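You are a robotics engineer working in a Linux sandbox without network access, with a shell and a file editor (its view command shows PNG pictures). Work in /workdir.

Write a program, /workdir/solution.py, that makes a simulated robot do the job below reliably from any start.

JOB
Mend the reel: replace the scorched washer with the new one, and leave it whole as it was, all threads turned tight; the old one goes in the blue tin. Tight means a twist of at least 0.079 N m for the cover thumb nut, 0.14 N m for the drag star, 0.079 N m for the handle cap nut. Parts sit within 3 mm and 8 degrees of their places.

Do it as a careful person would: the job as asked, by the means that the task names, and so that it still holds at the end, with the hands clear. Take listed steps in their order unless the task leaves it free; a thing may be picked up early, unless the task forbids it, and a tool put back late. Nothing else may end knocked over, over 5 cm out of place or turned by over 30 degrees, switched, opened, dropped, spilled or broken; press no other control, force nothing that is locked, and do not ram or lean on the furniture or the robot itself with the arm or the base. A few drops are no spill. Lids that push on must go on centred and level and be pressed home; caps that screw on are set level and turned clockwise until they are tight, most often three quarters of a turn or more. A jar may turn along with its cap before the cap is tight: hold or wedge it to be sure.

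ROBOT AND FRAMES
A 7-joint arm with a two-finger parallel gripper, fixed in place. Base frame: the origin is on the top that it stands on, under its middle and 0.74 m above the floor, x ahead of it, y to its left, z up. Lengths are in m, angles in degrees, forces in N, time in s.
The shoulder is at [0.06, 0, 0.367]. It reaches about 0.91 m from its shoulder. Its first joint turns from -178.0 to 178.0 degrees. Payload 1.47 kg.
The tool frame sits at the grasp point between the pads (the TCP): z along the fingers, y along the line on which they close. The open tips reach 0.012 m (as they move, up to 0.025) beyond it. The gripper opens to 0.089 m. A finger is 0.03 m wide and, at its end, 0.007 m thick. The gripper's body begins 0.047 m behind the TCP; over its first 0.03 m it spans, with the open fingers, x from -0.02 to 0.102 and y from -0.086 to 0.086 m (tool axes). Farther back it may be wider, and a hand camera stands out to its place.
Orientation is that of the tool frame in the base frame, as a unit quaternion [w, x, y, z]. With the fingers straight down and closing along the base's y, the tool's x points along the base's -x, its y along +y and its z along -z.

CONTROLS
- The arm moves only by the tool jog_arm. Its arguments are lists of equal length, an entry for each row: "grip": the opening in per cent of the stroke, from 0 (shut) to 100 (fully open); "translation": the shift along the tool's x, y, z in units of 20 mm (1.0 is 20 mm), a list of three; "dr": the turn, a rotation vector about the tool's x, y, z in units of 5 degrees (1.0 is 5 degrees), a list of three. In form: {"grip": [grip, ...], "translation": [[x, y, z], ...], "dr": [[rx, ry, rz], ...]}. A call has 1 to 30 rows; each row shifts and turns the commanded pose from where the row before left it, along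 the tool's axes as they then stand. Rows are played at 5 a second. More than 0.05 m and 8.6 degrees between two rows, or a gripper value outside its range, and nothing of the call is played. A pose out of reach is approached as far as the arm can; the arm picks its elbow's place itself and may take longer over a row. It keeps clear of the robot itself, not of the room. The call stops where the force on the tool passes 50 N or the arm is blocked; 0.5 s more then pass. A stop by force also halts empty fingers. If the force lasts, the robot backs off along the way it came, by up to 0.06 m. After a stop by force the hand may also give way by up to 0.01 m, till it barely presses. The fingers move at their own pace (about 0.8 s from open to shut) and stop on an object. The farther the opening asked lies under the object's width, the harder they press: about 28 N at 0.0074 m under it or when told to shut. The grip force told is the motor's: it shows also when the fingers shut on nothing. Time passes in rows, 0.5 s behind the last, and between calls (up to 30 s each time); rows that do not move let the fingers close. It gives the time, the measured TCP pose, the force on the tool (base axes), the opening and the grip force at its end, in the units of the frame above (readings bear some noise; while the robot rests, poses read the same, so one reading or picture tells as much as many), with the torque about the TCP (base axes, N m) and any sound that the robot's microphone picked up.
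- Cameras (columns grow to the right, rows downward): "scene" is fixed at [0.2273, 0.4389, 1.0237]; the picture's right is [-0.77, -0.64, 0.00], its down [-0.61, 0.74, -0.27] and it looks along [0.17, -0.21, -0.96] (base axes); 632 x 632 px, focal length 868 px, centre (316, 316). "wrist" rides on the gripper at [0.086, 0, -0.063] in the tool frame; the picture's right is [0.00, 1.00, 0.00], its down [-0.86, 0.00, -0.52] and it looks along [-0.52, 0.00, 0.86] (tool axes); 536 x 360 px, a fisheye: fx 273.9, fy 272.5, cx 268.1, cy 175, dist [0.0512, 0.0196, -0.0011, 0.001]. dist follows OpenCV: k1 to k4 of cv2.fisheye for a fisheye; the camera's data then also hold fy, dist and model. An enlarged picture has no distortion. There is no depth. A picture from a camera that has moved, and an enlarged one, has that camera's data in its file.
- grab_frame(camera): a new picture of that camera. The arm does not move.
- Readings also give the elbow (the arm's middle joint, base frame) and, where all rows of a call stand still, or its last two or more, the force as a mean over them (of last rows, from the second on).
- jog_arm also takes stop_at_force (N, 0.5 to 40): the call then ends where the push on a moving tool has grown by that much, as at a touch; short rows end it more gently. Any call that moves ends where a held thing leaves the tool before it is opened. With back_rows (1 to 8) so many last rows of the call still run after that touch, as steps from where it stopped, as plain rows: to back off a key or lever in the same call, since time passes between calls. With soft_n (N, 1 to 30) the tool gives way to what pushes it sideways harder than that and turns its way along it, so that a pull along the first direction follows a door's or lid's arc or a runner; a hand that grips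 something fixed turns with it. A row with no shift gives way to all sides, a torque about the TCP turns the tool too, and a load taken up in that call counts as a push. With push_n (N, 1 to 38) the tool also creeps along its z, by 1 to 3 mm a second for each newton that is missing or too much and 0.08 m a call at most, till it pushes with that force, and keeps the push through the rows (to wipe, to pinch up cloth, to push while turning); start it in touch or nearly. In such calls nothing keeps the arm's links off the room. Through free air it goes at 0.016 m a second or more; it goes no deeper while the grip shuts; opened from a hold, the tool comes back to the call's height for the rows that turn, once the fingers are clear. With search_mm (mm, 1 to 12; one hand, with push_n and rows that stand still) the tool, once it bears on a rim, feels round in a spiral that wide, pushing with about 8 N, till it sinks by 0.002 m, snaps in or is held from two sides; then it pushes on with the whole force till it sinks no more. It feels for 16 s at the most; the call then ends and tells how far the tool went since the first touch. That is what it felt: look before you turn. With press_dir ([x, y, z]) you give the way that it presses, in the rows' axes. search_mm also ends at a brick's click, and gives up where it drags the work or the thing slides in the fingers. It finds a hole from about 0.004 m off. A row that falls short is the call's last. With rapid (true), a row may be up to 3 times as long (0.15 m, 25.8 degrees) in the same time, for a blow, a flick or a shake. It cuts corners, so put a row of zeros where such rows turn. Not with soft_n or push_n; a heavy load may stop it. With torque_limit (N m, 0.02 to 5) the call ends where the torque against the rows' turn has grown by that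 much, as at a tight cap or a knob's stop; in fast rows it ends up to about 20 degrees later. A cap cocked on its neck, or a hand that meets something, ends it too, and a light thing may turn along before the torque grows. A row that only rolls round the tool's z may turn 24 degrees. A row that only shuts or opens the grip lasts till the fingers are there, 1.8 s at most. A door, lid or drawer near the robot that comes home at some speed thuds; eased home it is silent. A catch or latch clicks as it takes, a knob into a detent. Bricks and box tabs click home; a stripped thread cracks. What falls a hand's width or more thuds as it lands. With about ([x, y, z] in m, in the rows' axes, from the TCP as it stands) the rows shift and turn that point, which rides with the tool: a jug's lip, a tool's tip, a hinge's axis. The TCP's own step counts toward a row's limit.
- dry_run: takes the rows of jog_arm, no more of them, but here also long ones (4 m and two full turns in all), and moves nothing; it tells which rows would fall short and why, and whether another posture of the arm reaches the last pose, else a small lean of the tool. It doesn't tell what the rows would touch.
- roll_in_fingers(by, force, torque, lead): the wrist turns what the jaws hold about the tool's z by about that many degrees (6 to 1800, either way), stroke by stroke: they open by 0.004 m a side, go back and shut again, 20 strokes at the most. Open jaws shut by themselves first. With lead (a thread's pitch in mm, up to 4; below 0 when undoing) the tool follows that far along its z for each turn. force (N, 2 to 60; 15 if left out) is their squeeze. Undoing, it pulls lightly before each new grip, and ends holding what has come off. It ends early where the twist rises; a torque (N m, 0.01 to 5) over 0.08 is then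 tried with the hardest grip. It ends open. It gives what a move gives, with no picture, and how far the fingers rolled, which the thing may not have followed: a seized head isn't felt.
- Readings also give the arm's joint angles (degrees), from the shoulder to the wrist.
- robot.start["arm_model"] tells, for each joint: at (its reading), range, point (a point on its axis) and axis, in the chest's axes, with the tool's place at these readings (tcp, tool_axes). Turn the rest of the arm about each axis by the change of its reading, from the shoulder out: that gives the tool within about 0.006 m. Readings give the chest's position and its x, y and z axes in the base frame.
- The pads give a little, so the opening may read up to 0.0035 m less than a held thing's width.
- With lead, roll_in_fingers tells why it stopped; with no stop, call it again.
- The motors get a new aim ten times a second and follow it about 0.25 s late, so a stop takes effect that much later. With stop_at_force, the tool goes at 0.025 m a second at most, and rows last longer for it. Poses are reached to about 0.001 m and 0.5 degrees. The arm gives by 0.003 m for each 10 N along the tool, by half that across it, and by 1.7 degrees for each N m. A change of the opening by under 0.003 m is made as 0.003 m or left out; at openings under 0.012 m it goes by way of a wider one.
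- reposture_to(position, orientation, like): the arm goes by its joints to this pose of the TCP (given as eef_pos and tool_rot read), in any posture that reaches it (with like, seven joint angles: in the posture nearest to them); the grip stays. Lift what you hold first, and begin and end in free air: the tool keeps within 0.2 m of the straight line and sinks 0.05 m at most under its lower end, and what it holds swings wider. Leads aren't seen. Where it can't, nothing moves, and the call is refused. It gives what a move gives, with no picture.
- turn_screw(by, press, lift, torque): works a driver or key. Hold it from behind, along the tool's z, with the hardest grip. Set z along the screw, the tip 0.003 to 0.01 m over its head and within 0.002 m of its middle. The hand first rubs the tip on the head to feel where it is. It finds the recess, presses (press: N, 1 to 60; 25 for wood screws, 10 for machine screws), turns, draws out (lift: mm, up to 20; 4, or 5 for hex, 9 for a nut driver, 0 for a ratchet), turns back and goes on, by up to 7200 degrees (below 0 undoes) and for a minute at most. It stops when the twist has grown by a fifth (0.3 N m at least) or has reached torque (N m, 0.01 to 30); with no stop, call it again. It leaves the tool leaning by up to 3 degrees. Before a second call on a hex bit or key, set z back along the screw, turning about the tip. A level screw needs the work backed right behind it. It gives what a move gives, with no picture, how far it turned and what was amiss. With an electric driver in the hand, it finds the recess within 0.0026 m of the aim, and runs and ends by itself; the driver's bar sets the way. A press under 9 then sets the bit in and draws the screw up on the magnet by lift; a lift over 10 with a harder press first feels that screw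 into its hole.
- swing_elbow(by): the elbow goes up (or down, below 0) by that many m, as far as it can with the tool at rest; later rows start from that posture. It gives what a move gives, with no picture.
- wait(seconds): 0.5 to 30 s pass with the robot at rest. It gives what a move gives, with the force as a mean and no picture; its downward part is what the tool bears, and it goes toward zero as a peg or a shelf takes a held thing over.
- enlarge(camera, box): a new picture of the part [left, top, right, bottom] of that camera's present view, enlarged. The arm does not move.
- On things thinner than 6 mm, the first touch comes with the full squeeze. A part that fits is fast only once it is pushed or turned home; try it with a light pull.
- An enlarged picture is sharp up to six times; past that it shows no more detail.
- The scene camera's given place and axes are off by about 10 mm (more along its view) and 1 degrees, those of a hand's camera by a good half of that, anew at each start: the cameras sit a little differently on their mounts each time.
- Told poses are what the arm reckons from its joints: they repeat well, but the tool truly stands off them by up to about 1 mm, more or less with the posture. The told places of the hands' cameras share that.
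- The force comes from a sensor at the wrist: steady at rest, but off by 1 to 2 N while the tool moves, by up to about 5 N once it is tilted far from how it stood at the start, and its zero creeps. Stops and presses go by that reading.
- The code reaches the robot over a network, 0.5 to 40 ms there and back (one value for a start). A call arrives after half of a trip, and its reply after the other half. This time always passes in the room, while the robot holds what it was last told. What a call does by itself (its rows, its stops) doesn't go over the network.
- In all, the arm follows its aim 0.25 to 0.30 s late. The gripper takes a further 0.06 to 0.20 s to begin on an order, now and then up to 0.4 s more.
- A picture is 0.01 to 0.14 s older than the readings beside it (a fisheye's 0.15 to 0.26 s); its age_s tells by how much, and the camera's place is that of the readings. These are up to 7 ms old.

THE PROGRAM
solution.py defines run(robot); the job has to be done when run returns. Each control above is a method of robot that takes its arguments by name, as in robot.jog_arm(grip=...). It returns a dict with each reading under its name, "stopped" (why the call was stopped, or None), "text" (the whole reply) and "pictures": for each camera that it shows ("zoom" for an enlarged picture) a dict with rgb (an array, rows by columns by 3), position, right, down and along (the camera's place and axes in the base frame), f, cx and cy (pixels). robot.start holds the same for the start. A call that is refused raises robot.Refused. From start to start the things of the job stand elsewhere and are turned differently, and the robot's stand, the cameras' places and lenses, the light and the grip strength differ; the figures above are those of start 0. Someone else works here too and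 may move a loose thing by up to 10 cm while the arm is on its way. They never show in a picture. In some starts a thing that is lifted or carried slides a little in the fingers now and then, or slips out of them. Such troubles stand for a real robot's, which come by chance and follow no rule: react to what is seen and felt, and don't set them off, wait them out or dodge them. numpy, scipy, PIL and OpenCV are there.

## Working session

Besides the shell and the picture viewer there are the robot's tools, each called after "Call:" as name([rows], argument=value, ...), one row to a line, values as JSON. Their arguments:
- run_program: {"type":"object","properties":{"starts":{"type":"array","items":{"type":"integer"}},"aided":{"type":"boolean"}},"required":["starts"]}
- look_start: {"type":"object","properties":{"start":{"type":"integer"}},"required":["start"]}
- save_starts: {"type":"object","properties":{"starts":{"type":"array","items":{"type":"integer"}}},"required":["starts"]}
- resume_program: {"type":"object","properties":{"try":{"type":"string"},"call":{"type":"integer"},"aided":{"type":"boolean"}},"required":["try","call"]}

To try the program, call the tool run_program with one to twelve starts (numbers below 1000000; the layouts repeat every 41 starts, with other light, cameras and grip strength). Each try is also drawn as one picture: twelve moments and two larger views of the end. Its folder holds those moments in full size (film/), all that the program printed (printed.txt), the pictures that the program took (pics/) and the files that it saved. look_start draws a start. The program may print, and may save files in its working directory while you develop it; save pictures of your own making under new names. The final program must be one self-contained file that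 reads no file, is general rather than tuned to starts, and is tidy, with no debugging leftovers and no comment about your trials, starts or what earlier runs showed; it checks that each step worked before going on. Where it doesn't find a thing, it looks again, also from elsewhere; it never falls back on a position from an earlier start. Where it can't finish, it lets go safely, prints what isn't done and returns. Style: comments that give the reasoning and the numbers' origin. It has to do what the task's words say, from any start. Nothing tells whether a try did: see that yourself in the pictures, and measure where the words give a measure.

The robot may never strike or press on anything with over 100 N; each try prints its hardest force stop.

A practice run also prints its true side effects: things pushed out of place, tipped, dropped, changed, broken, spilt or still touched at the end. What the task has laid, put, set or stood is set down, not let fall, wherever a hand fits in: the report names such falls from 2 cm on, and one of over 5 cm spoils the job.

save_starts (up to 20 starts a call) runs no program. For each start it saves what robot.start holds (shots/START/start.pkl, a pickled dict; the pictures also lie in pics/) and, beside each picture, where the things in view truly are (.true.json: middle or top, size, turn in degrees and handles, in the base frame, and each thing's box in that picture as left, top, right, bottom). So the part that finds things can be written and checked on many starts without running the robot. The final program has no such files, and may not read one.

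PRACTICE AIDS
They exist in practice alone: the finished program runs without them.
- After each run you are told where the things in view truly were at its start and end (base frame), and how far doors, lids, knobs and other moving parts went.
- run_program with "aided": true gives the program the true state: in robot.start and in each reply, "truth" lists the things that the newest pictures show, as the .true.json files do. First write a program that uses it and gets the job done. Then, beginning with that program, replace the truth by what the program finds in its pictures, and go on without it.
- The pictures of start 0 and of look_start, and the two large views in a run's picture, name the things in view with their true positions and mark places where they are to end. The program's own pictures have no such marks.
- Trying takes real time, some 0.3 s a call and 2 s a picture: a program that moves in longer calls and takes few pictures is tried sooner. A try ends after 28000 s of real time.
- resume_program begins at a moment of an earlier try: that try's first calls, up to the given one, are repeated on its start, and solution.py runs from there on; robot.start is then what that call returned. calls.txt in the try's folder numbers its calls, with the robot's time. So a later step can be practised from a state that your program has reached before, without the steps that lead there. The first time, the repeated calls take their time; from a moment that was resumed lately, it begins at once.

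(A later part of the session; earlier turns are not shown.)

```bash
cd /workdir && ls dev dev/parts tmp runs | head -100 && wc -l dev/parts/* && cat dev/parts/00_head.py dev/parts/10_arm.py
```

```text
dev:
base.py
debug.py
e1.py
e2.py
e3.py
e4.py
e5.py
e6.py
e7.py
e8.py
e9.py
lib.py
parts
parts_v1
r1.py
r2.py
r3.py
r4.py
vis0.py
x1.py
xbase.py

dev/parts:
00_head.py
10_arm.py
20_see.py
30_shapes.py
40_job.py
50_find.py
60_hold.py

runs:
002_start1
005_start39
006_start39
007_start39
008_start13
009_start13
010_start13
011_start0
011_start13
011_start15
011_start16
011_start24
011_start29
011_start37
011_start8
012_start13
012_start15
012_start16
012_start8
013_start13
014_start13
015_start13
016_start13
017_start13
017_start15
017_start16
017_start37
018_start13
018_start16
018_start37
019_start37
020_start16
021_start0
022_start0
022_start16
023_start0
023_start13
023_start8
024_start1
024_start34
024_start37
024_start8
025_start1
025_start8

tmp:
a.png
d1.py
d2.py
d3.py
d4.py
d5.py
d6.py
d7.py
last.sh
lay.py
mk.py
mkx.sh
mont.py
ov.py
ov0.png
ov1.png
t1.py
   13 dev/parts/00_head.py
  147 dev/parts/10_arm.py
  214 dev/parts/20_see.py
  118 dev/parts/30_shapes.py
  238 dev/parts/40_job.py
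  107 dev/parts/50_find.py
  385 dev/parts/60_hold.py
 1222 total
"""Mends the reel: takes it apart down to the drag washer, swaps that, and builds it up again."""

import re
from collections import namedtuple

import cv2
import numpy as np
from scipy.fft import fft2, ifft2, next_fast_len
from scipy.optimize import least_squares
from scipy.spatial import ConvexHull
from scipy.spatial.transform import Rotation


# ----------------------------------------------------------------------------------------------
# Moving the arm
# ----------------------------------------------------------------------------------------------

def about_z(deg):
    c, s = np.cos(np.radians(deg)), np.sin(np.radians(deg))
    return np.array([[c, -s, 0], [s, c, 0], [0, 0, 1.0]])


def fingers_down(yaw):
    """Tool axes with the fingers straight down and the tool's x (the camera's side) at yaw."""
    return about_z(yaw) @ np.diag([1.0, -1.0, -1.0])


# With the fingers straight down the arm reaches from NEAR to FAR, measured from its first joint.
PIVOT, NEAR, FAR = np.array([0.06, 0]), 0.235, 0.69


def radius_of(pos):
    return np.linalg.norm(np.asarray(pos)[..., :2] - PIVOT, axis=-1)


def tool_axes(pos, yaw):
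    """Inside NEAR the hand leans, so that the wrist, 0.3 m behind the TCP, stays out at NEAR."""
    x, y = (pos[:2] - PIVOT) / radius_of(pos)
    lean = max(0.0, NEAR - radius_of(pos)) / 0.3
    return Rotation.from_rotvec([-y * lean, x * lean, 0]).as_matrix() @ fingers_down(yaw)


def yaw_of(rot):
    return np.degrees(np.arctan2(rot[1, 0], rot[0, 0]))


def wrap(deg, period=360):
    return (deg + period / 2) % period - period / 2


def tip_reach(width):
    """How far the finger tips stand beyond the TCP: they swing on arcs as the jaws close."""
    return float(np.interp(width, [0, .018, .036, .0527, .0887], [.0245, .0256, .025, .0228, .0125]))


Row = namedtuple("Row", "shift turn opening pos rot yaw")


class Arm:
    """jog_arm takes steps only, so this keeps book of the commanded pose and steers it to goals."""

    STROKE = 0.0888      # opening at grip 100
    GRAIN = 0.005        # rows are played to this many units (0.1 mm, 0.025 degrees)

    def __init__(self, robot):
        self.robot = robot
        self.now = robot.start
        self.pos, self.rot = self.measured()
        self.yaw = yaw_of(self.rot)      # counted on past 180 degrees, as the wrist has end stops
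        self.opening = self.now["width"]

    def measured(self):
        w, x, y, z = self.now["tool_rot"]
        return np.array(self.now["eef_pos"], float), Rotation.from_quat([x, y, z, w]).as_matrix()

    @property
    def width(self):
        return self.now["width"]

    @property
    def force(self):
        return np.array(self.now["ft_force"], float)

    @property
    def twist(self):
        return self.now["wrist_torque"][2]

    def call(self, name, **args):
        reply = getattr(self.robot, name)(**args)
        if "eef_pos" in reply:
            self.now = reply
        return reply

    def _rows(self, goals, step):
        """Rows through the goals (position, yaw, opening), and the pose that each row leaves.

        Each row is rounded as the robot will play it and the next makes up for that, so that
        many small rows don't drift."""
        pos, rot, yaw, rows = self.pos, self.rot, self.yaw, []
        for goal, goal_yaw, opening in goals:
            way, angle = np.linalg.norm(goal - pos), abs(goal_yaw - yaw)
            # A row that only rolls may turn 24 degrees, any other 8.6: here 6 in yaw and 6 in lean.
            rolls = np.hypot(*rot[:2, 2]) < 4e-4 and way < 0.0018 * np.ceil(angle / 23.5)
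            count = int(max(1, np.ceil(way / step - 1e-6), np.ceil(angle / (23.5 if rolls else 6))))
            for aim, yaw in zip(np.linspace(pos, goal, count + 1)[1:], np.linspace(yaw, goal_yaw, count + 1)[1:]):
                shift = rot.T @ (aim - pos) / 0.02
                turn = np.degrees(Rotation.from_matrix(rot.T @ tool_axes(aim, yaw)).as_rotvec()) / 5
                turn[:2] *= not rolls
                shift, turn = (np.round(v / self.GRAIN) * self.GRAIN for v in (shift, turn))
                pos = pos + rot @ shift * 0.02
                rot = rot @ Rotation.from_rotvec(np.radians(turn * 5)).as_matrix()
                rows.append(Row(shift, turn, opening, pos, rot, yaw))
        return rows

    def follow(self, goals, step=0.03, **options):
        """Plays the rows; returns why the robot stopped short, or None."""
        rows = self._rows(goals, step)
        for first in range(0, len(rows), 30):
            part = rows[first:first + 30]
            reply = self.call("jog_arm", grip=[min(100.0, 100 * row.opening / self.STROKE) for row in part],
                              translation=[row.shift.tolist() for row in part],
                              dr=[row.turn.tolist() for row in part], **options)
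            if reply["stopped"]:
                self._after_stop(part, reply["stopped"])
                return reply["stopped"]
            self.opening, self.pos, self.rot, self.yaw = part[-1][2:]
            if np.linalg.norm(self.measured()[0] - self.pos) > 0.008:
                self._after_stop(part, "")
                return "the pose is out of reach"
        return None

    def _after_stop(self, rows, why):
        """After a stop that was asked for the command stays on its line, else it is the true pose."""
        pos, rot = self.measured()
        number = re.search(r"row (\d+)", why)
        index = min(int(number.group(1)), len(rows)) - 1 if number else len(rows) - 1
        row, start = rows[index], rows[index - 1].pos if index else self.pos
        self.opening, self.yaw = row.opening, row.yaw + wrap(yaw_of(rot) - row.yaw)
        if "row's line" not in why:
            self.pos, self.rot = pos, rot
            return
        line = row.pos - start
        self.pos = start + line * ((pos - start) @ line) / (line @ line) if line @ line > 1e-7 else start
        if np.abs(row.turn).max() < 0.02:
            self.yaw = row.yaw
        self.rot = about_z(self.yaw - row.yaw) @ row.rot

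    def move(self, pos=None, yaw=None, opening=None, dz=0.0, step=0.03, **options):
        pos = (self.pos if pos is None else np.array(pos, float)) + [0, 0, dz]
        goal = (pos, self.yaw if yaw is None else yaw, self.opening if opening is None else opening)
        return self.follow([goal], step, **options)

    def reposture(self, pos, yaw):
        """Goes by the joints, into the plain posture: elbow up, wrist in the middle of its range."""
        x, y, z, w = Rotation.from_matrix(fingers_down(yaw)).as_quat()
        reply = self.call("reposture_to", position=[float(v) for v in pos], orientation=[w, x, y, z],
                          like=[float(yaw), 0, 0, 110, 0, 70, 0])
        self.pos, self.rot = self.measured() if reply["stopped"] else (np.array(pos, float), fingers_down(yaw))
        self.yaw = yaw + wrap(yaw_of(self.rot) - yaw)
        return reply["stopped"]
```

```bash
cd /workdir && cat dev/parts/20_see.py dev/parts/30_shapes.py
```

```text
# ----------------------------------------------------------------------------------------------
# Seeing: known shapes are matched to the edges in a picture
# ----------------------------------------------------------------------------------------------

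class View:
    """A picture and its camera. mount is the camera's error: shift and turn in its own axes."""

    def __init__(self, picture, mount=np.zeros(6)):
        self.picture = picture
        self.told = np.array([picture["right"], picture["down"], picture["along"]], float)
        self.focal = np.array([picture["f"], picture.get("fy", picture["f"])], float)
        self.centre = np.array([picture["cx"], picture["cy"]], float) - 0.5
        self.bend = picture["dist"] if picture.get("model") == "fisheye" else None
        rgb = np.asarray(picture["rgb"], np.float32)
        self.size = np.array(rgb.shape[1::-1])
        # The logarithm makes an edge count the same in light and shade; the 25 keeps grain down.
        self.image = cv2.GaussianBlur(np.log(rgb + 25), (0, 0), 0.8)
        self.open = np.ones(rgb.shape[:2], np.uint8)
        self.remount(mount)

    def remount(self, mount):
        self.eye = np.array(self.picture["position"], float) + self.told.T @ mount[:3]
        self.axes = Rotation.from_rotvec(mount[3:]).as_matrix().T @ self.told

    def pixels(self, points):
        local = (points - self.eye) @ self.axes.T
        side, depth = local[..., :2], local[..., 2:]
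        if self.bend is None:
            flat = side / np.maximum(depth, 1e-6)
        else:
            off = np.maximum(np.linalg.norm(side, axis=-1, keepdims=True), 1e-9)
            angle = np.arctan2(off, depth)
            flat = side / off * angle * np.polyval([*self.bend[::-1], 1], angle ** 2)
        return flat * self.focal + self.centre

    def shows(self, points, margin=3):
        pixels = self.pixels(points)
        column, row = np.moveaxis(np.clip(pixels, 0, self.size - 1).astype(int), -1, 0)
        return ((pixels > margin) & (pixels < self.size - 1 - margin)).all(-1) & (self.open[row, column] > 0)

    def ignore(self, blocks):
        """Leaves out what these known things cover, so that they aren't taken for something else."""
        for corners in blocks:
            if ((corners - self.eye) @ self.axes[2]).min() > 0.01:
                hull = cv2.convexHull(np.clip(self.pixels(corners), -3000, 3000).astype(np.int32))
                cv2.fillConvexPoly(self.open, hull, 0)

    def grain(self, point):
        """The size of a pixel at that place."""
        return np.linalg.norm(point - self.eye) / self.focal[0]

    def sample(self, points, blur=0.0):
        image = cv2.GaussianBlur(self.image, (0, 0), blur) if blur > 0.5 else self.image
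        pixels = np.clip(self.pixels(points), -9, 9999).astype(np.float32)
        return cv2.remap(image, pixels[..., 0], pixels[..., 1], cv2.INTER_LINEAR,
                         borderMode=cv2.BORDER_REPLICATE)


def disc(radius, x=0.0, y=0.0):
    angle = np.linspace(0, 2 * np.pi, 96, endpoint=False)
    return np.c_[x + radius * np.cos(angle), y + radius * np.sin(angle)]


class Shape:
    """Level edges to look for, and upright convex blocks that may hide them; given in mm."""

    def __init__(self):
        self.points, self.tangents, self.blocks = np.zeros((0, 3)), np.zeros((0, 3)), []

    def edge(self, outline, z, count=48, closed=True):
        line = np.array([*outline, outline[0]] if closed else outline, float) / 1000
        way = np.r_[0, np.cumsum(np.linalg.norm(np.diff(line, axis=0), axis=1))]
        marks = (np.arange(count) + 0.5) * way[-1] / count
        here, ahead = (np.c_[np.interp(m, way, line[:, 0]), np.interp(m, way, line[:, 1]),
                             np.full(count, z / 1000)] for m in (marks, marks + 1e-6))
        self.points = np.r_[self.points, here]
        self.tangents = np.r_[self.tangents, unit(ahead - here)]
        return self

    def block(self, outline, low, high):
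        corners = np.array(outline, float)[::4 if len(outline) > 50 else 1] / 1000
        self.blocks.append(np.r_[np.c_[corners, np.full(len(corners), low / 1000)],
                                 np.c_[corners, np.full(len(corners), high / 1000)]])
        return self

    def __add__(self, other):
        both = Shape()
        both.points, both.tangents = np.r_[self.points, other.points], np.r_[self.tangents, other.tangents]
        both.blocks = self.blocks + other.blocks
        return both

    def at(self, pose):
        """The shape put at pose: x, y, z in m, then yaw and perhaps pitch and roll in degrees."""
        put, rot = Shape(), attitude(pose)
        put.points, put.tangents = self.points @ rot.T + pose[:3], self.tangents @ rot.T
        put.blocks = [corners @ rot.T + pose[:3] for corners in self.blocks]
        return put

    def seen(self, view, others=()):
        """Which edge points lie in the picture with no block between them and the camera."""
        free = view.shows(self.points)
        sight = view.eye - self.points
        for corners in [*self.blocks, *others]:
            faces = ConvexHull(corners).equations
            # Blocks count as 0.2 mm smaller all round, so that they don't hide their own edges.
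            outside = self.points @ faces[:, :3].T + faces[:, 3] + 0.0002
            nearing = sight @ faces[:, :3].T
            crossing = -outside / np.where(np.abs(nearing) < 1e-12, 1e-12, nearing)
            enters = np.where(nearing < 0, crossing, 0).max(1)
            leaves = np.where(nearing >= 0, crossing, 1).min(1)
            free &= enters >= leaves
        return free


def attitude(pose):
    return Rotation.from_euler("ZYX", np.r_[pose[3:], 0, 0][:3], degrees=True).as_matrix()


def unit(vectors):
    return vectors / np.linalg.norm(vectors, axis=-1, keepdims=True)


def edge_directions(view, middle, z, half, cell):
    """The picture laid flat at height z, as edge strength (0 to 1) times exp(2i * direction)."""
    steps = np.arange(-half, half + 1) * cell
    ground = np.stack([*np.meshgrid(middle[0] + steps, middle[1] + steps), np.full((len(steps),) * 2, z)], -1)
    flat = view.sample(ground, blur=0.5 * cell / view.grain(np.r_[middle[:2], z]))
    flat = cv2.GaussianBlur(flat, (0, 0), 0.7)
    dx, dy = cv2.Sobel(flat, cv2.CV_32F, 1, 0) / 8, cv2.Sobel(flat, cv2.CV_32F, 0, 1) / 8
    xx, yy, xy = (dx * dx).sum(2), (dy * dy).sum(2), (dx * dy).sum(2)
    # A step of about 8 % in brightness counts as half an edge; wood grain stays well below that.
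    return (xx - yy + 2j * xy) / (xx + yy + 0.04 ** 2) * view.shows(ground)


def search(view, shape, pose, reach, cell, turns=(0,), others=(), keep=1):
    """Tries the shape all over the square of that reach round pose, at each of the turns.

    Returns the best places as (score, pose); 1 would be a strong edge along every line. The
    picture is laid flat at each of the shape's heights, so perspective doesn't blur the match."""
    shifts = int(np.ceil(reach / cell))
    half = shifts + int(np.linalg.norm(shape.points[:, :2], axis=1).max() / cell) + 2
    size = next_fast_len(2 * half + 1)
    heights = np.unique(shape.points[:, 2].round(4))
    spectra = [fft2(edge_directions(view, pose, pose[2] + z, half, cell), (size, size)) for z in heights]
    window = np.arange(half - shifts, half + shifts + 1)
    best = np.full((len(window),) * 2, -1.0)
    best_turn = np.zeros_like(best)
    for turn in turns:
        put = shape.at(pose + [0, 0, 0, turn])
        seen = put.seen(view, others) | ~view.shows(put.points)
        cells = np.round((put.points[:, :2] - pose[:2]) / cell).astype(int) % size
        normals = -(put.tangents[:, 0] + 1j * put.tangents[:, 1]) ** 2
        total = np.zeros((size, size), np.complex64)
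        for z, spectrum in zip(heights, spectra):
            chosen = seen & (shape.points[:, 2].round(4) == z)
            stencil = np.zeros((size, size), np.complex64)
            np.add.at(stencil, (cells[chosen, 1], cells[chosen, 0]), normals[chosen])
            total += spectrum * np.conj(fft2(stencil))
        score = ifft2(total).real[np.ix_(window, window)] / max(seen.sum(), 1)
        best_turn[score > best] = turn
        best = np.maximum(best, score)
    found, apart = [], max(3, (half - shifts) // 2)
    for _ in range(keep):
        row, column = np.unravel_index(np.argmax(best), best.shape)
        shift = [(column - shifts) * cell, (row - shifts) * cell, 0, best_turn[row, column]]
        found.append((float(best[row, column]), pose + shift))
        best[max(0, row - apart):row + apart + 1, max(0, column - apart):column + apart + 1] = -1
    return found


def trace(view, put, width, others=()):
    """Looks across each visible edge point, width to either side, for the sharpest step.

    Returns the points' numbers, the way across, where the step lies, and how clear it is (0 to 1)."""
    index = np.flatnonzero(put.seen(view, others))
    points = put.points[index]
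    across = unit(np.cross(points - view.eye, put.tangents[index]))
    if not len(index):
        return index, across, points, np.zeros(0)
    spacing = 0.5 * view.grain(points.mean(0))
    count = int(np.ceil(width / spacing)) + 2
    offsets = np.arange(-count, count + 1) * spacing
    colours = view.sample(points[:, None] + offsets[None, :, None] * across[:, None])
    slope = np.linalg.norm(colours[:, 2:] - colours[:, :-2], axis=2)
    peaks = (slope[:, 1:-1] >= slope[:, :-2]) & (slope[:, 1:-1] >= slope[:, 2:])
    # Of several steps, a near one is preferred unless the far one is much stronger.
    rank = peaks * np.sqrt(slope[:, 1:-1]) * np.exp(-0.7 * (offsets[2:-2] / width) ** 2)
    rows, top = np.arange(len(index)), np.argmax(rank, 1) + 1
    before, peak, after = (slope[rows, top + k] for k in (-1, 0, 1))
    fine = np.clip(0.5 * (before - after) / np.minimum(before - 2 * peak + after, -1e-9), -1, 1)
    found = points + (offsets[top + 1] + fine * spacing)[:, None] * across
    return index, across, found, peaks.any(1) * peak ** 2 / (peak ** 2 + 0.03 ** 2)


def refine(views, shape, pose, free=(0, 1, 3), width=0.001, others=()):
    """Pulls the shape onto the edges. Returns its pose and the share of its lines that fit."""
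    pose, free = np.array(pose, float), list(free)
    finest = max(0.00025, 1.2 * views[0].grain(shape.at(pose).points.mean(0)))
    for span in (width, width, 0.6 * width, finest, finest):
        span, put = max(span, finest), shape.at(pose)
        traces = [trace(view, put, span, others) for view in views]
        index, across, found, clear = (np.concatenate(part) for part in zip(*traces))
        if len(index) < 8:
            return pose, 0.0
        miss = ((found - put.points[index]) * across).sum(1)
        lever = put.points[index] - pose[:3]
        axes = np.c_[[0, 0, 1], about_z(pose[3])[:, 1], attitude(pose)[:, 0]]
        effect = np.c_[across, np.radians(np.cross(lever, across) @ axes)][:, free]
        change = np.zeros(len(free))
        for _ in range(6):
            weight = clear / (1 + ((miss - effect @ change) / (0.35 * span)) ** 2) ** 2
            change = np.linalg.lstsq(effect * np.sqrt(weight)[:, None], miss * np.sqrt(weight), rcond=1e-5)[0]
        pose[free] += change
    return pose, float(np.mean(clear * (np.abs(miss - effect @ change) < 0.7 * finest)))
# ----------------------------------------------------------------------------------------------
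# The things, in mm, each from the middle of its foot
# ----------------------------------------------------------------------------------------------

def box(x0, x1, half):
    return [(x0, -half), (x1, -half), (x1, half), (x0, half)]


def nut_shape():
    """Thumb nuts and cap nut alike: a knurled drum under a flat, smooth top."""
    return (Shape().edge(disc(6.05), 12.8).edge(disc(8.35), 10.5, 24)
            .block(disc(8.2), 1, 10.5).block(disc(6.05), 10.5, 12.8))


def star_shape():
    arm = np.array([(9.5, -4.7), (25.8, -3.3), (27.3, -2.3), (27.9, 0), (27.3, 2.3), (25.8, 3.3), (9.5, 4.7)])
    star = Shape().edge(disc(4.9), 10, 24)
    for turn in range(0, 360, 60):
        outline = arm @ about_z(turn)[:2, :2].T
        star.edge(outline, 9.3, 24, closed=False).block(outline, 2, 9.3)
    return star


def handle_shape():
    """From its square hole: the counterweight lies at x = -27, the knob at x = 58."""
    handle = Shape().edge(disc(7, -27), 22.1, 32).edge(disc(8.5, -27), 20.3, 32).edge(box(-3.05, 3.05, 3.05), 6, 16)
    for side in (-1, 1):
        handle.edge([(-18, 8 * side), (44, 7.4 * side)], 6, 40, closed=False)
    return handle.block(disc(8.5, -27), 6, 21).block(disc(11.5, 58), 10, 42).block(box(-30, 62, 7.4), 0, 6)


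def cover_shape():
    cover = Shape().edge(disc(53.85), 20, 144).edge(disc(10.1), 37.1, 24).edge(disc(11.4), 35.3, 24)
    return cover.block(disc(53.85), 0, 20).block(disc(11.3), 22, 36)


def cover_holes():
    return Shape().edge(disc(8, 27), 22, 32).edge(disc(3.45, -22, -36), 22, 20).edge(disc(3.45, -22, 36), 22, 20)


def tin_shape():
    corner = disc(8)[:25] + [42, 32]
    rim = np.concatenate([corner, (corner * [-1, 1])[::-1], -corner, (corner * [1, -1])[::-1]])
    return Shape().edge(rim, 22, 120)


NUT, STAR, HANDLE, COVER, TIN = nut_shape(), star_shape(), handle_shape(), cover_shape(), tin_shape()
SLEEVE = Shape().edge(disc(5.08), 24, 32).edge(disc(6.16), 24, 32).edge(disc(7.05), 23.1, 32).block(disc(7), 0, 23)
WASHER = Shape().edge(disc(17.95), 5.6, 72).edge(disc(17.95), 0.4, 72).edge(disc(4.95), 6, 16).block(disc(17.95), 0, 5.6)
OPEN_FRAME = Shape().edge(disc(49.15), 84.2, 96).edge(disc(53.6), 84, 96).edge(disc(20, 27), 93.5).block(disc(21, 27), 84, 93.5)
TIP = Shape().edge(disc(1.52), 0, 24).edge(disc(2.5), -1.4, 16)     # of the shaft or a stud, from its top


def mm(x, y, z, turn=0.0):
    return np.array([x / 1000, y / 1000, z / 1000, turn])


def within(frame, pose):
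    """A pose given in a frame, in the axes that the frame itself is given in."""
    return np.r_[frame[:3] + about_z(frame[3]) @ pose[:3], frame[3] + pose[3]]


def relative(frame, pose):
    return np.r_[about_z(-frame[3]) @ (pose[:3] - frame[:3]), wrap(pose[3] - frame[3])]


def whole_reel_outline():
    """The few large features by which the whole reel is told from afar."""
    reel = Shape().edge(disc(53.85), 104, 64).edge(disc(8), 158, 12).edge(disc(8, 27), 158, 12).edge(disc(11, 85), 178, 16)
    for side in (-1, 1):
        reel.edge(disc(7, -22, 36 * side), 118, 12).edge([(36, 7.8 * side), (72, 7.4 * side)], 144, 14, closed=False)
    return reel


def placed(bulk, pose):
    """Upright cylinders, given as x, y, radius and top in mm from a pose, in m in the pose's frame."""
    rows = np.array(bulk, float) / 1000
    return np.c_[rows[:, :2] @ about_z(pose[3])[:2, :2].T + pose[:2], rows[:, 2], rows[:, 3] + pose[2]]


# The reel's frame: under the middle of its cover, at z = 0, with x towards the handle's knob.
# The board's frame is the same, as it was before the reel was touched.
BOARD = 0.018                                 # height of the board's top
BOARD_X, BOARD_Y = (-0.38, 0.38), (-0.19, 0.11)
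PEG = 0.030                                   # height at which the new washer lies on its peg
TIN_FLOOR = 0.004
SHAFT, STUDS = mm(27, 0, 153), (mm(-22, -36, 115.1), mm(-22, 36, 115.1))     # their tips
PITCH = 0.001        # of all three threads
THREAD = 0.006       # how far a nut rises till it is off

# What else stands in the hand's way: the bare reel, its cleats, and the leaflet leaning behind the board.
BARE_REEL = [(0, 0, 55, 94), (27, 0, 5, 153), (-22, -36, 4, 116), (-22, 36, 4, 116)]
FITTINGS = [(0, 0, 86, 34)] + [(x, y, 100, top) for x in range(-300, 301, 60) for y, top in ((250, 100), (290, 270))]


class Thing:
    """bulk: upright cylinders that enclose it. period: after how many degrees it looks the same,
    0 if it is round. pose: where it was last seen, unless it is on the reel or in the hand."""

    def __init__(self, name, shape, bulk, period=0):
        self.name, self.shape, self.bulk, self.period = name, shape, bulk, period
        self.pose = None


class Part(Thing):
    """seat: its foot on the reel. post: the tip that it goes on over. span: its width in the grip.
    wide: the opening at which the fingers pass round it. tips: how far over its foot they take it.
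    tight: the twist to turn it to, if it has a thread."""

    def __init__(self, name, shape, bulk, seat, post, span, wide, tips, period=0, tight=0.0):
        super().__init__(name, shape, bulk, period)
        self.seat, self.post, self.tight = seat, post, tight
        self.span, self.wide, self.tips = span / 1000, wide / 1000, tips / 1000
        self.rise = 0.0      # how far over its seat it sits, while it is on its post

    @property
    def on_post(self):
        return self.seat + [0, 0, self.rise, 0]
```

```bash
cd /workdir && cat dev/parts/40_job.py dev/parts/50_find.py
```

```text
# ----------------------------------------------------------------------------------------------
# The job
# ----------------------------------------------------------------------------------------------

SURVEY = 0.38        # TCP height for looking round, well over the leaflet (0.265)
LOOSE = 0.062        # no loose thing reaches higher; the tallest is the handle, 42 mm on the board


class Trouble(Exception):
    """A step did not work."""


class Job:
    def __init__(self, robot):
        self.robot, self.arm = robot, Arm(robot)
        self.lens = robot.start["pictures"]["wrist"]
        pos, rot = self.arm.measured()
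        self.lens_at = rot.T @ (np.array(self.lens["position"]) - pos)
        self.lens_axes = View(self.lens).told @ rot
        self.mount = np.zeros(6)
        self.reel = self.board = None
        self.held = self.hold = None     # the part in the fingers, and its pose from the TCP
        self.blocked = []                # places on the board that turned out not to be free

        # The twists are 1.7 times those asked for, as the wrist's reading wavers by 0.03 N m.
        nut, washer = [(0, 0, 9, 13)], [(0, 0, 18, 6)]
        crank = [(-27, 0, 9, 22), *((x, 0, 10, 6) for x in range(-12, 45, 14)), (58, 0, 12, 42)]
        self.cap = Part("handle cap nut", NUT, nut, mm(27, 0, 144), SHAFT, 15.6, 22, 3, tight=0.135)
        self.handle = Part("handle", HANDLE, crank, mm(27, 0, 138), SHAFT, 15, 23, 1, period=360)
        self.star = Part("drag star", STAR, [(0, 0, 28, 10)], mm(27, 0, 124), SHAFT, 50, 64, 3, period=60, tight=0.24)
        self.sleeve = Part("sleeve", SLEEVE, [(0, 0, 7, 24)], mm(27, 0, 100), SHAFT, 13.5, 22, 11)
        self.nuts = [Part("cover thumb nut", NUT, nut, stud - mm(0, 0, 9.1), stud, 15.6, 24, 2.5, tight=0.135)
                     for stud in STUDS]
        self.cover = Part("cover", COVER + cover_holes(), [(0, 0, 54, 22), (0, 0, 12, 38)], mm(0, 0, 84), SHAFT,
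                          22, 30, 25, period=360)
        self.old = Part("scorched washer", WASHER, washer, mm(27, 0, 94), SHAFT, 35.8, 42, 1)
        self.new = Part("new washer", WASHER, washer, mm(27, 0, 94), SHAFT, 35.8, 44, 1)
        self.tin = Thing("tin", TIN, [(x, y, 34, 22) for x in (-24, 24) for y in (-14, 14)], period=180)
        self.peg = Thing("peg", Shape(), [(0, 0, 12, 30)])
        self.stack = [self.cover, *self.nuts, self.sleeve, self.star, self.handle, self.cap]
        self.mounted = [self.old, *self.stack]
        self.things = [self.tin, self.peg, self.new, self.old, *self.stack]

    @property
    def facing(self):
        """The hand's usual yaw: the camera away from the knob, the fingers across the handle."""
        return self.reel[3] + 180

    # -- getting about -------------------------------------------------------------------------

    def must(self, stopped):
        """Makes sure that a move was played to its end and that what was held still is."""
        part = self.held
        if part and ("left the tool" in (stopped or "") or self.arm.width < part.span - 0.005):
            part.pose = within(np.r_[self.arm.measured()[0], self.arm.yaw], self.hold)
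            self.held = None
            if part in self.mounted:
                self.mounted.remove(part)
            dropped(self, part)
            raise Trouble(f"the {part.name} slipped out of the fingers")
        if stopped:
            raise Trouble(f"the arm was stopped: {stopped}")

    def feel(self, goals, **options):
        """A move that may end at a touch or a twist; True if it did."""
        stopped = self.arm.follow(goals, **options)
        touched = bool(stopped) and "asked" in stopped
        self.must(None if touched else stopped)
        return touched

    def feel_to(self, z, force, step=0.001):
        return self.feel([(np.r_[self.arm.pos[:2], z], self.arm.yaw, self.arm.opening)], step=step, stop_at_force=force)

    def obstacles(self, without=None):
        """Upright cylinders (x, y, radius, top) round all that is known to stand about."""
        groups = [(FITTINGS, self.board), (BARE_REEL, self.reel)]
        groups += [(part.bulk, within(self.reel, part.on_post)) for part in self.mounted if part is not self.held]
        groups += [(thing.bulk, thing.pose) for thing in self.things if thing.pose is not None and thing is not without]
        return np.concatenate([placed(bulk, pose) for bulk, pose in groups])

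    @staticmethod
    def lowest(spots, yaws, opening, obstacles, margin, load=(), foot=0.0):
        """For each spot and yaw, the lowest TCP height at which the hand passes over the obstacles.

        load are the cylinders of a held part, from the TCP, and foot is its height."""
        dx, dy = np.moveaxis(obstacles[None, :, :2] - spots[:, None, :2], -1, 0)
        cos, sin = (f(np.radians(yaws)).reshape(-1, 1) for f in (np.cos, np.sin))
        x, y = dx * cos + dy * sin, dy * cos - dx * sin
        # Finger tips, their links, the body with the camera, the wrist: x from, x to, y either way, underside.
        hand = [(-0.015, 0.015, opening / 2 + 0.013, -tip_reach(opening)), (-0.015, 0.015, opening / 2 + 0.03, 0.015),
                (-0.02, 0.102, 0.086, 0.047), (-0.05, 0.105, 0.086, 0.077)]
        gaps = [(np.hypot(x - np.clip(x, back, ahead), y - np.clip(y, -side, side)), under)
                for back, ahead, side, under in hand]
        gaps += [(np.hypot(x - cx, y - cy) - radius, foot) for cx, cy, radius, _ in load]
        return np.max([np.where(gap < obstacles[:, 2] + margin, obstacles[:, 3] - under, 0).max(1)
                       for gap, under in gaps], axis=0)

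    def clear_height(self, spots, yaws, opening):
        """The TCP height at which the hand and its load are 4 mm over everything near these spots."""
        load, foot = (placed(self.held.bulk, self.hold), self.hold[2]) if self.held else ((), -tip_reach(0.018))
        width = self.held.span if self.held else opening
        return 0.004 + max(LOOSE - foot, self.lowest(spots, yaws, width, self.obstacles(), 0.012, load, foot).max())

    def travel(self, pos, yaw, opening=None):
        """Up, across and down; no higher than needed, so that a part that slips doesn't fall far."""
        arm, pos = self.arm, np.array(pos[:3])
        opening = arm.opening if opening is None else opening
        needed = self.clear_height(np.linspace(arm.pos, pos, 60), np.linspace(arm.yaw, yaw, 60), max(opening, arm.width))
        goals = []
        # The arm lags by a quarter of a second: two more rows at each corner keep it from being cut.
        if arm.pos[2] < needed - 0.001:
            goals += [(np.r_[arm.pos[:2], max(needed, pos[2]) if self.held else needed], arm.yaw, arm.opening)] * 3
        if pos[2] < needed - 0.001:
            goals += [(np.r_[pos[:2], needed], yaw, opening)] * 3
        self.must(arm.follow(goals + [(pos, yaw, opening)], step=0.02 if self.held else 0.03))

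    # -- looking ---------------------------------------------------------------------------------

    def settle(self):
        """The wrist camera's pictures are a quarter of a second old, so the arm has to be at rest."""
        self.must(self.arm.call("wait", seconds=0.5)["stopped"])

    def frame(self):
        self.settle()
        return View(self.arm.call("grab_frame", camera="wrist")["pictures"]["wrist"], self.mount)

    def zoom(self, point, radius):
        """An enlarged wrist picture of what lies within radius of the point."""
        self.settle()
        pos, rot = self.arm.measured()
        right, down, along = self.lens_axes @ rot.T
        whole = View({**self.lens, "position": pos + rot @ self.lens_at, "right": right, "down": down,
                      "along": along}, self.mount)
        # Enlarging by more than six shows nothing new: 45 px to either side of 536.
        half = int(np.clip(radius / whole.grain(point[:3]), 45, whole.size[1] // 2 - 1))
        x, y = np.clip(whole.pixels(point[:3]), half, whole.size - half).astype(int).tolist()
        reply = self.arm.call("enlarge", camera="wrist", box=[x - half, y - half, x + half, y + half])
        return View(reply["pictures"]["zoom"], self.mount)

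    def look(self, point, radius, height, slant=None, turn=0):
        """Takes the camera to that height over the point, or higher if the hand needs the room.

        It looks at that slant from the plumb line, or as nearly plumb as its field allows."""
        yaw = self.facing + turn
        rot = fingers_down(yaw)
        for height in np.arange(height, 0.45, 0.01):
            # The picture ends about 5 degrees beyond the plumb line.
            angle = slant or max(np.degrees(np.arctan(radius / height)) - 3, 7)
            eye = point[:3] + [0, 0, height] + rot[:, 0] * height * np.tan(np.radians(angle))
            pos = eye - rot @ (self.lens_at + self.lens_axes.T @ self.mount[:3])
            pos[:2] = PIVOT + (pos[:2] - PIVOT) * np.clip(radius_of(pos), NEAR, FAR - 0.04) / radius_of(pos)
            if pos[2] >= self.clear_height(pos[None], [yaw], self.arm.width):
                break
        self.travel(pos, yaw)
        return self.zoom(point, radius)

    # -- finding the reel ------------------------------------------------------------------------

    @staticmethod
    def reel_guesses(view):
        """Dark discs as large as the cover, each with its best fit of the whole reel, best first."""
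        rim, outline, guesses = Shape().edge(disc(53.85), 104, 96), whole_reel_outline(), []
        # The camera may be 12 mm nearer or farther than told, which changes the sizes seen.
        for z in (-0.012, 0, 0.012):
            for _, pose in search(view, rim, np.r_[PIVOT, z, 0], 0.7, 0.003, keep=6):
                inner, middle, outer = (np.exp(view.sample(Shape().edge(disc(r), 104).at(pose).points[None])).mean(2) - 25
                                        for r in (35, 45, 70))
                if np.median([inner, middle]) < 0.75 * np.percentile(outer, 70):
                    guesses += search(view, outline, pose, 0.006, 0.002, range(0, 360, 8))
        return sorted(guesses, key=lambda guess: -guess[0])

    def hover(self, xy):
        """Brings the camera high over a spot, on the side away from the robot."""
        yaw = np.degrees(np.arctan2(xy[1], xy[0] - PIVOT[0]))
        distance = np.clip(radius_of(xy), 0.3, 0.55)
        pos = np.r_[PIVOT, SURVEY] + about_z(yaw)[:, 0] * distance
        self.must(self.arm.reposture(pos, yaw))

    def find_reel(self):
        """Tries the likeliest places from above, then all round, till a close fit bears one out."""
        pictures = self.robot.start["pictures"].values()
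        guesses = sorted((g for picture in pictures for g in self.reel_guesses(View(picture))), key=lambda g: -g[0])
        spots = []
        for score, pose in guesses:
            if score > 0.4 and all(np.linalg.norm(pose[:2] - spot) > 0.15 for spot in spots):
                spots.append(pose[:2])
        spots += [PIVOT + 0.5 * about_z(yaw)[:2, 0] for yaw in (-90, -45, 0, 45, 90)]
        for spot in spots:
            self.hover(spot)
            for score, pose in self.reel_guesses(self.frame())[:1]:
                note(f"guess {score:.2f} {pose}")
                yaw = self.arm.yaw - 180 + wrap(pose[3] + 180 - self.arm.yaw)
                if score > 0.45 and self.calibrate(np.r_[pose[:2], 0, yaw]):
                    return
        raise Trouble("the reel was not found")

    def calibrate(self, guess):
        """Finds the reel and the wrist camera's mounting error together, from several sides."""
        self.reel, self.board, self.mount = guess, guess, np.zeros(6)
        shape, views, poses = self.reel_shape(), [], []
        for turn, slant in ((0, 18), (0, 38), (-45, 22), (80, 34), (140, 18)):
            view = self.look(within(guess, mm(10, 0, 110)), 0.088, 0.21, slant, turn)
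            # Each view by itself first: it sees the reel displaced by the camera's own error.
            around = poses[0] if poses else guess
            tries = [(around + [0, 0, z, 0], range(-12, 13, 3)) for z in np.arange(-0.02, 0.021, 0.005)] \
                if not poses else [(around, (-2, 0, 2))]
            _, pose = max((search(view, shape, p, 0.04, 0.001, turns)[0] for p, turns in tries), key=lambda r: r[0])
            pose, fit = refine([view], shape, pose, (0, 1, 2, 3), 0.002)
            note(f"calib view {_:.2f} {fit:.2f} {relative(guess, pose) * [1e3, 1e3, 1e3, 1]}")
            if fit < 0.3:
                return False
            views.append(view)
            poses.append(pose)

        def misses(unknown, seen):
            put, out = shape.at(np.r_[unknown[6:8], 0, unknown[8]]), []
            for view, (index, across, pixels, clear) in zip(views, seen):
                view.remount(unknown[:6])
                out.append(((view.pixels(put.points[index]) - pixels) * across).sum(1) * clear)
            return np.concatenate(out)

        unknown = np.r_[self.mount, poses[0][:2], poses[0][3]]
        for width in (0.0006, 0.0005, 0.0004):
            seen = []
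            for view, pose in zip(views, poses):
                index, across, found, clear = trace(view, shape.at(pose), width)
                pixels = view.pixels(found)
                seen.append((index, unit(view.pixels(found + across * 1e-4) - pixels), pixels, clear))
            for loss in ("linear", "soft_l1"):
                unknown = least_squares(misses, unknown, args=(seen,), loss=loss, f_scale=0.5,
                                        x_scale=[0.001] * 8 + [0.1]).x
            error = np.median(np.abs(misses(unknown, seen)))
            poses = [np.r_[unknown[6:8], 0, unknown[8]]] * len(views)
        note(f"mount {unknown[:3] * 1e3} {np.degrees(unknown[3:6])} reel {poses[0]} error {error:.2f}")
        if error > 0.8:
            return False
        self.mount, self.reel, self.board = unknown[:6], poses[0], poses[0]
        return True
    def reel_shape(self, without=None):
        """What can be seen of the reel as it now is. The star's turn and what lies deep are left out."""
        shape = Shape() if self.cover in self.mounted else Shape() + OPEN_FRAME
        for part in self.mounted:
            if part is self.star and part is not without:
                shape.block(disc(28, 27), 126, 134 + 1000 * part.rise)
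            elif part is not self.sleeve and part is not without:
                shape += part.shape.at(part.on_post)
        for post in (SHAFT, *STUDS):
            shape += TIP.at(post)
        return shape.block(disc(4, 27), 94, 138).block(disc(2.5, 27), 138, 151)

    def see_reel(self):
        """The reel sits loose in its cleats: it shifts by a few mm and turns while it is worked on."""
        shape = self.reel_shape()
        for turn in (0, 60, -45):
            view = self.look(within(self.reel, mm(5, 0, 110)), 0.07, 0.19, turn=turn)
            _, pose = search(view, shape, self.reel, 0.008, 0.0005, np.arange(-21, 21.1, 1.5))[0]
            pose, fit = refine([view], shape, pose)
            note(f"reel {_:.2f} {fit:.2f} {relative(self.reel, pose) * [1e3, 1e3, 1e3, 1]}")
            if fit > 0.35:
                self.reel = pose
                return
        raise Trouble("the reel is not as it should be")

    # -- finding the parts -----------------------------------------------------------------------

    @staticmethod
    def extent(shape, pose):
        """The middle of a shape's edges, and how far they reach from there."""
        points = shape.at(pose).points
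        middle = (points.min(0) + points.max(0)) / 2
        return middle, np.linalg.norm(points - middle, axis=1).max()

    @staticmethod
    def turns(period, step):
        """The turns at which to try a shape whose own is known to 12 degrees; a star's never is."""
        return (0,) if not period else np.arange(-30, 30, step) if period == 60 else np.arange(-12, 12.1, step)

    def pinpoint(self, shape, pose, period=0, reach=0.003, others=()):
        """A close look from straight above, where an error in height hardly counts."""
        middle, radius = self.extent(shape, pose)
        radius += reach + 0.003
        view = self.look(middle, radius, max(0.125, 3 * radius))
        _, found = search(view, shape, pose, reach, max(0.00015, radius / 150), self.turns(period, 1.5), others)[0]
        found, fit = refine([view], shape, found, (0, 1, 3) if period else (0, 1), 0.0006, others)
        note(f"  pinpoint {_:.2f} {fit:.2f} {relative(pose, found) * [1e3, 1e3, 1e3, 1]}")
        return found, fit, view

    def on_reel(self, part):
        """Where a part sits on its post, or None: its height from the side, the rest from above."""
        self.see_reel()
        seat, length = within(self.reel, part.seat), part.post[2] - part.seat[2]
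        others = self.reel_shape(part).at(self.reel).blocks
        middle, radius = self.extent(part.shape, seat)
        side = self.look(middle + [0, 0, length / 2], radius + 0.3 * length + 0.005, max(0.14, 2.5 * radius), 35)
        score, pose = max((search(side, part.shape, seat + [0, 0, rise, 0], 0.001, max(0.00025, radius / 80),
                                  self.turns(part.period, 3), others)[0] for rise in np.arange(0, length, 0.002)),
                          key=lambda found: found[0])
        pose, fit, above = self.pinpoint(part.shape, pose, part.period, others=others)
        pose, both = refine([above, side], part.shape, pose, (0, 1, 2, 3) if part.period else (0, 1, 2), 0.0008, others)
        note(f"  on reel {score:.2f} {both:.2f} {relative(seat, pose) * [1e3, 1e3, 1e3, 1]}")
        if min(fit, both) < 0.4 or np.linalg.norm(pose[:2] - seat[:2]) > 0.003:
            return None
        part.rise = max(0.0, pose[2] - seat[2])
        return pose

    def known(self, without):
        """Blocks round the things whose places are known, to be left out of a search."""
        shape = Shape()
        for x, y, radius, top in self.obstacles(without):
            if radius < 0.08:
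                shape.block(disc(1000 * radius + 2, 1000 * x, 1000 * y), 1000 * BOARD, 1000 * top + 2)
        return shape.blocks

    def seek(self, thing, around, reach, heights):
        """Searches from several sides for a thing that stands at one of the heights."""
        _, radius = self.extent(thing.shape, around)
        turns = np.arange(0, thing.period or 1, 4)
        for turn, slant in ((0, 25), (75, 22), (-60, 22), (0, 42)):
            view = self.look(np.r_[around[:2], BOARD], reach + radius, 0.3, slant, turn)
            view.ignore(self.known(thing))
            found = [guess for z in heights for guess in search(view, thing.shape, np.r_[around[:2], z, around[3]], reach,
                                                                max(0.0006, radius / 40), turns, keep=3)]
            for score, pose in sorted(found, key=lambda guess: -guess[0])[:3]:
                note(f"seek {thing.name} {score:.2f} {relative(self.board, pose)}")
                if score > 0.35 and radius_of(pose) < FAR + 0.03:
                    pose, fit, _ = self.pinpoint(thing.shape, pose, thing.period, 0.006)
                    if fit > 0.45:
                        return pose
        raise Trouble(f"the {thing.name} was not found")

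    def locate(self, thing):
        """Looks where a thing was last seen, then round about: it may have been moved by 0.1 m."""
        if thing.pose[2] < 0.04:
            pose, fit, _ = self.pinpoint(thing.shape, thing.pose, thing.period, 0.006)
            if fit > 0.45:
                thing.pose = pose
                return
        thing.pose = self.seek(thing, thing.pose, 0.13, (BOARD, 0))

    def survey_board(self):
        """The new washer and the tin stand between the reel and the robot."""
        if self.tin.pose is None:
            self.tin.pose = self.seek(self.tin, within(self.board, mm(220, -90, 0)), 0.17, (BOARD, 0))
        self.new.pose = self.seek(self.new, within(self.board, mm(170, -80, 0)), 0.13, (PEG, BOARD))
        self.peg.pose = self.new.pose * [1, 1, 0, 1] + [0, 0, BOARD, 0]
```

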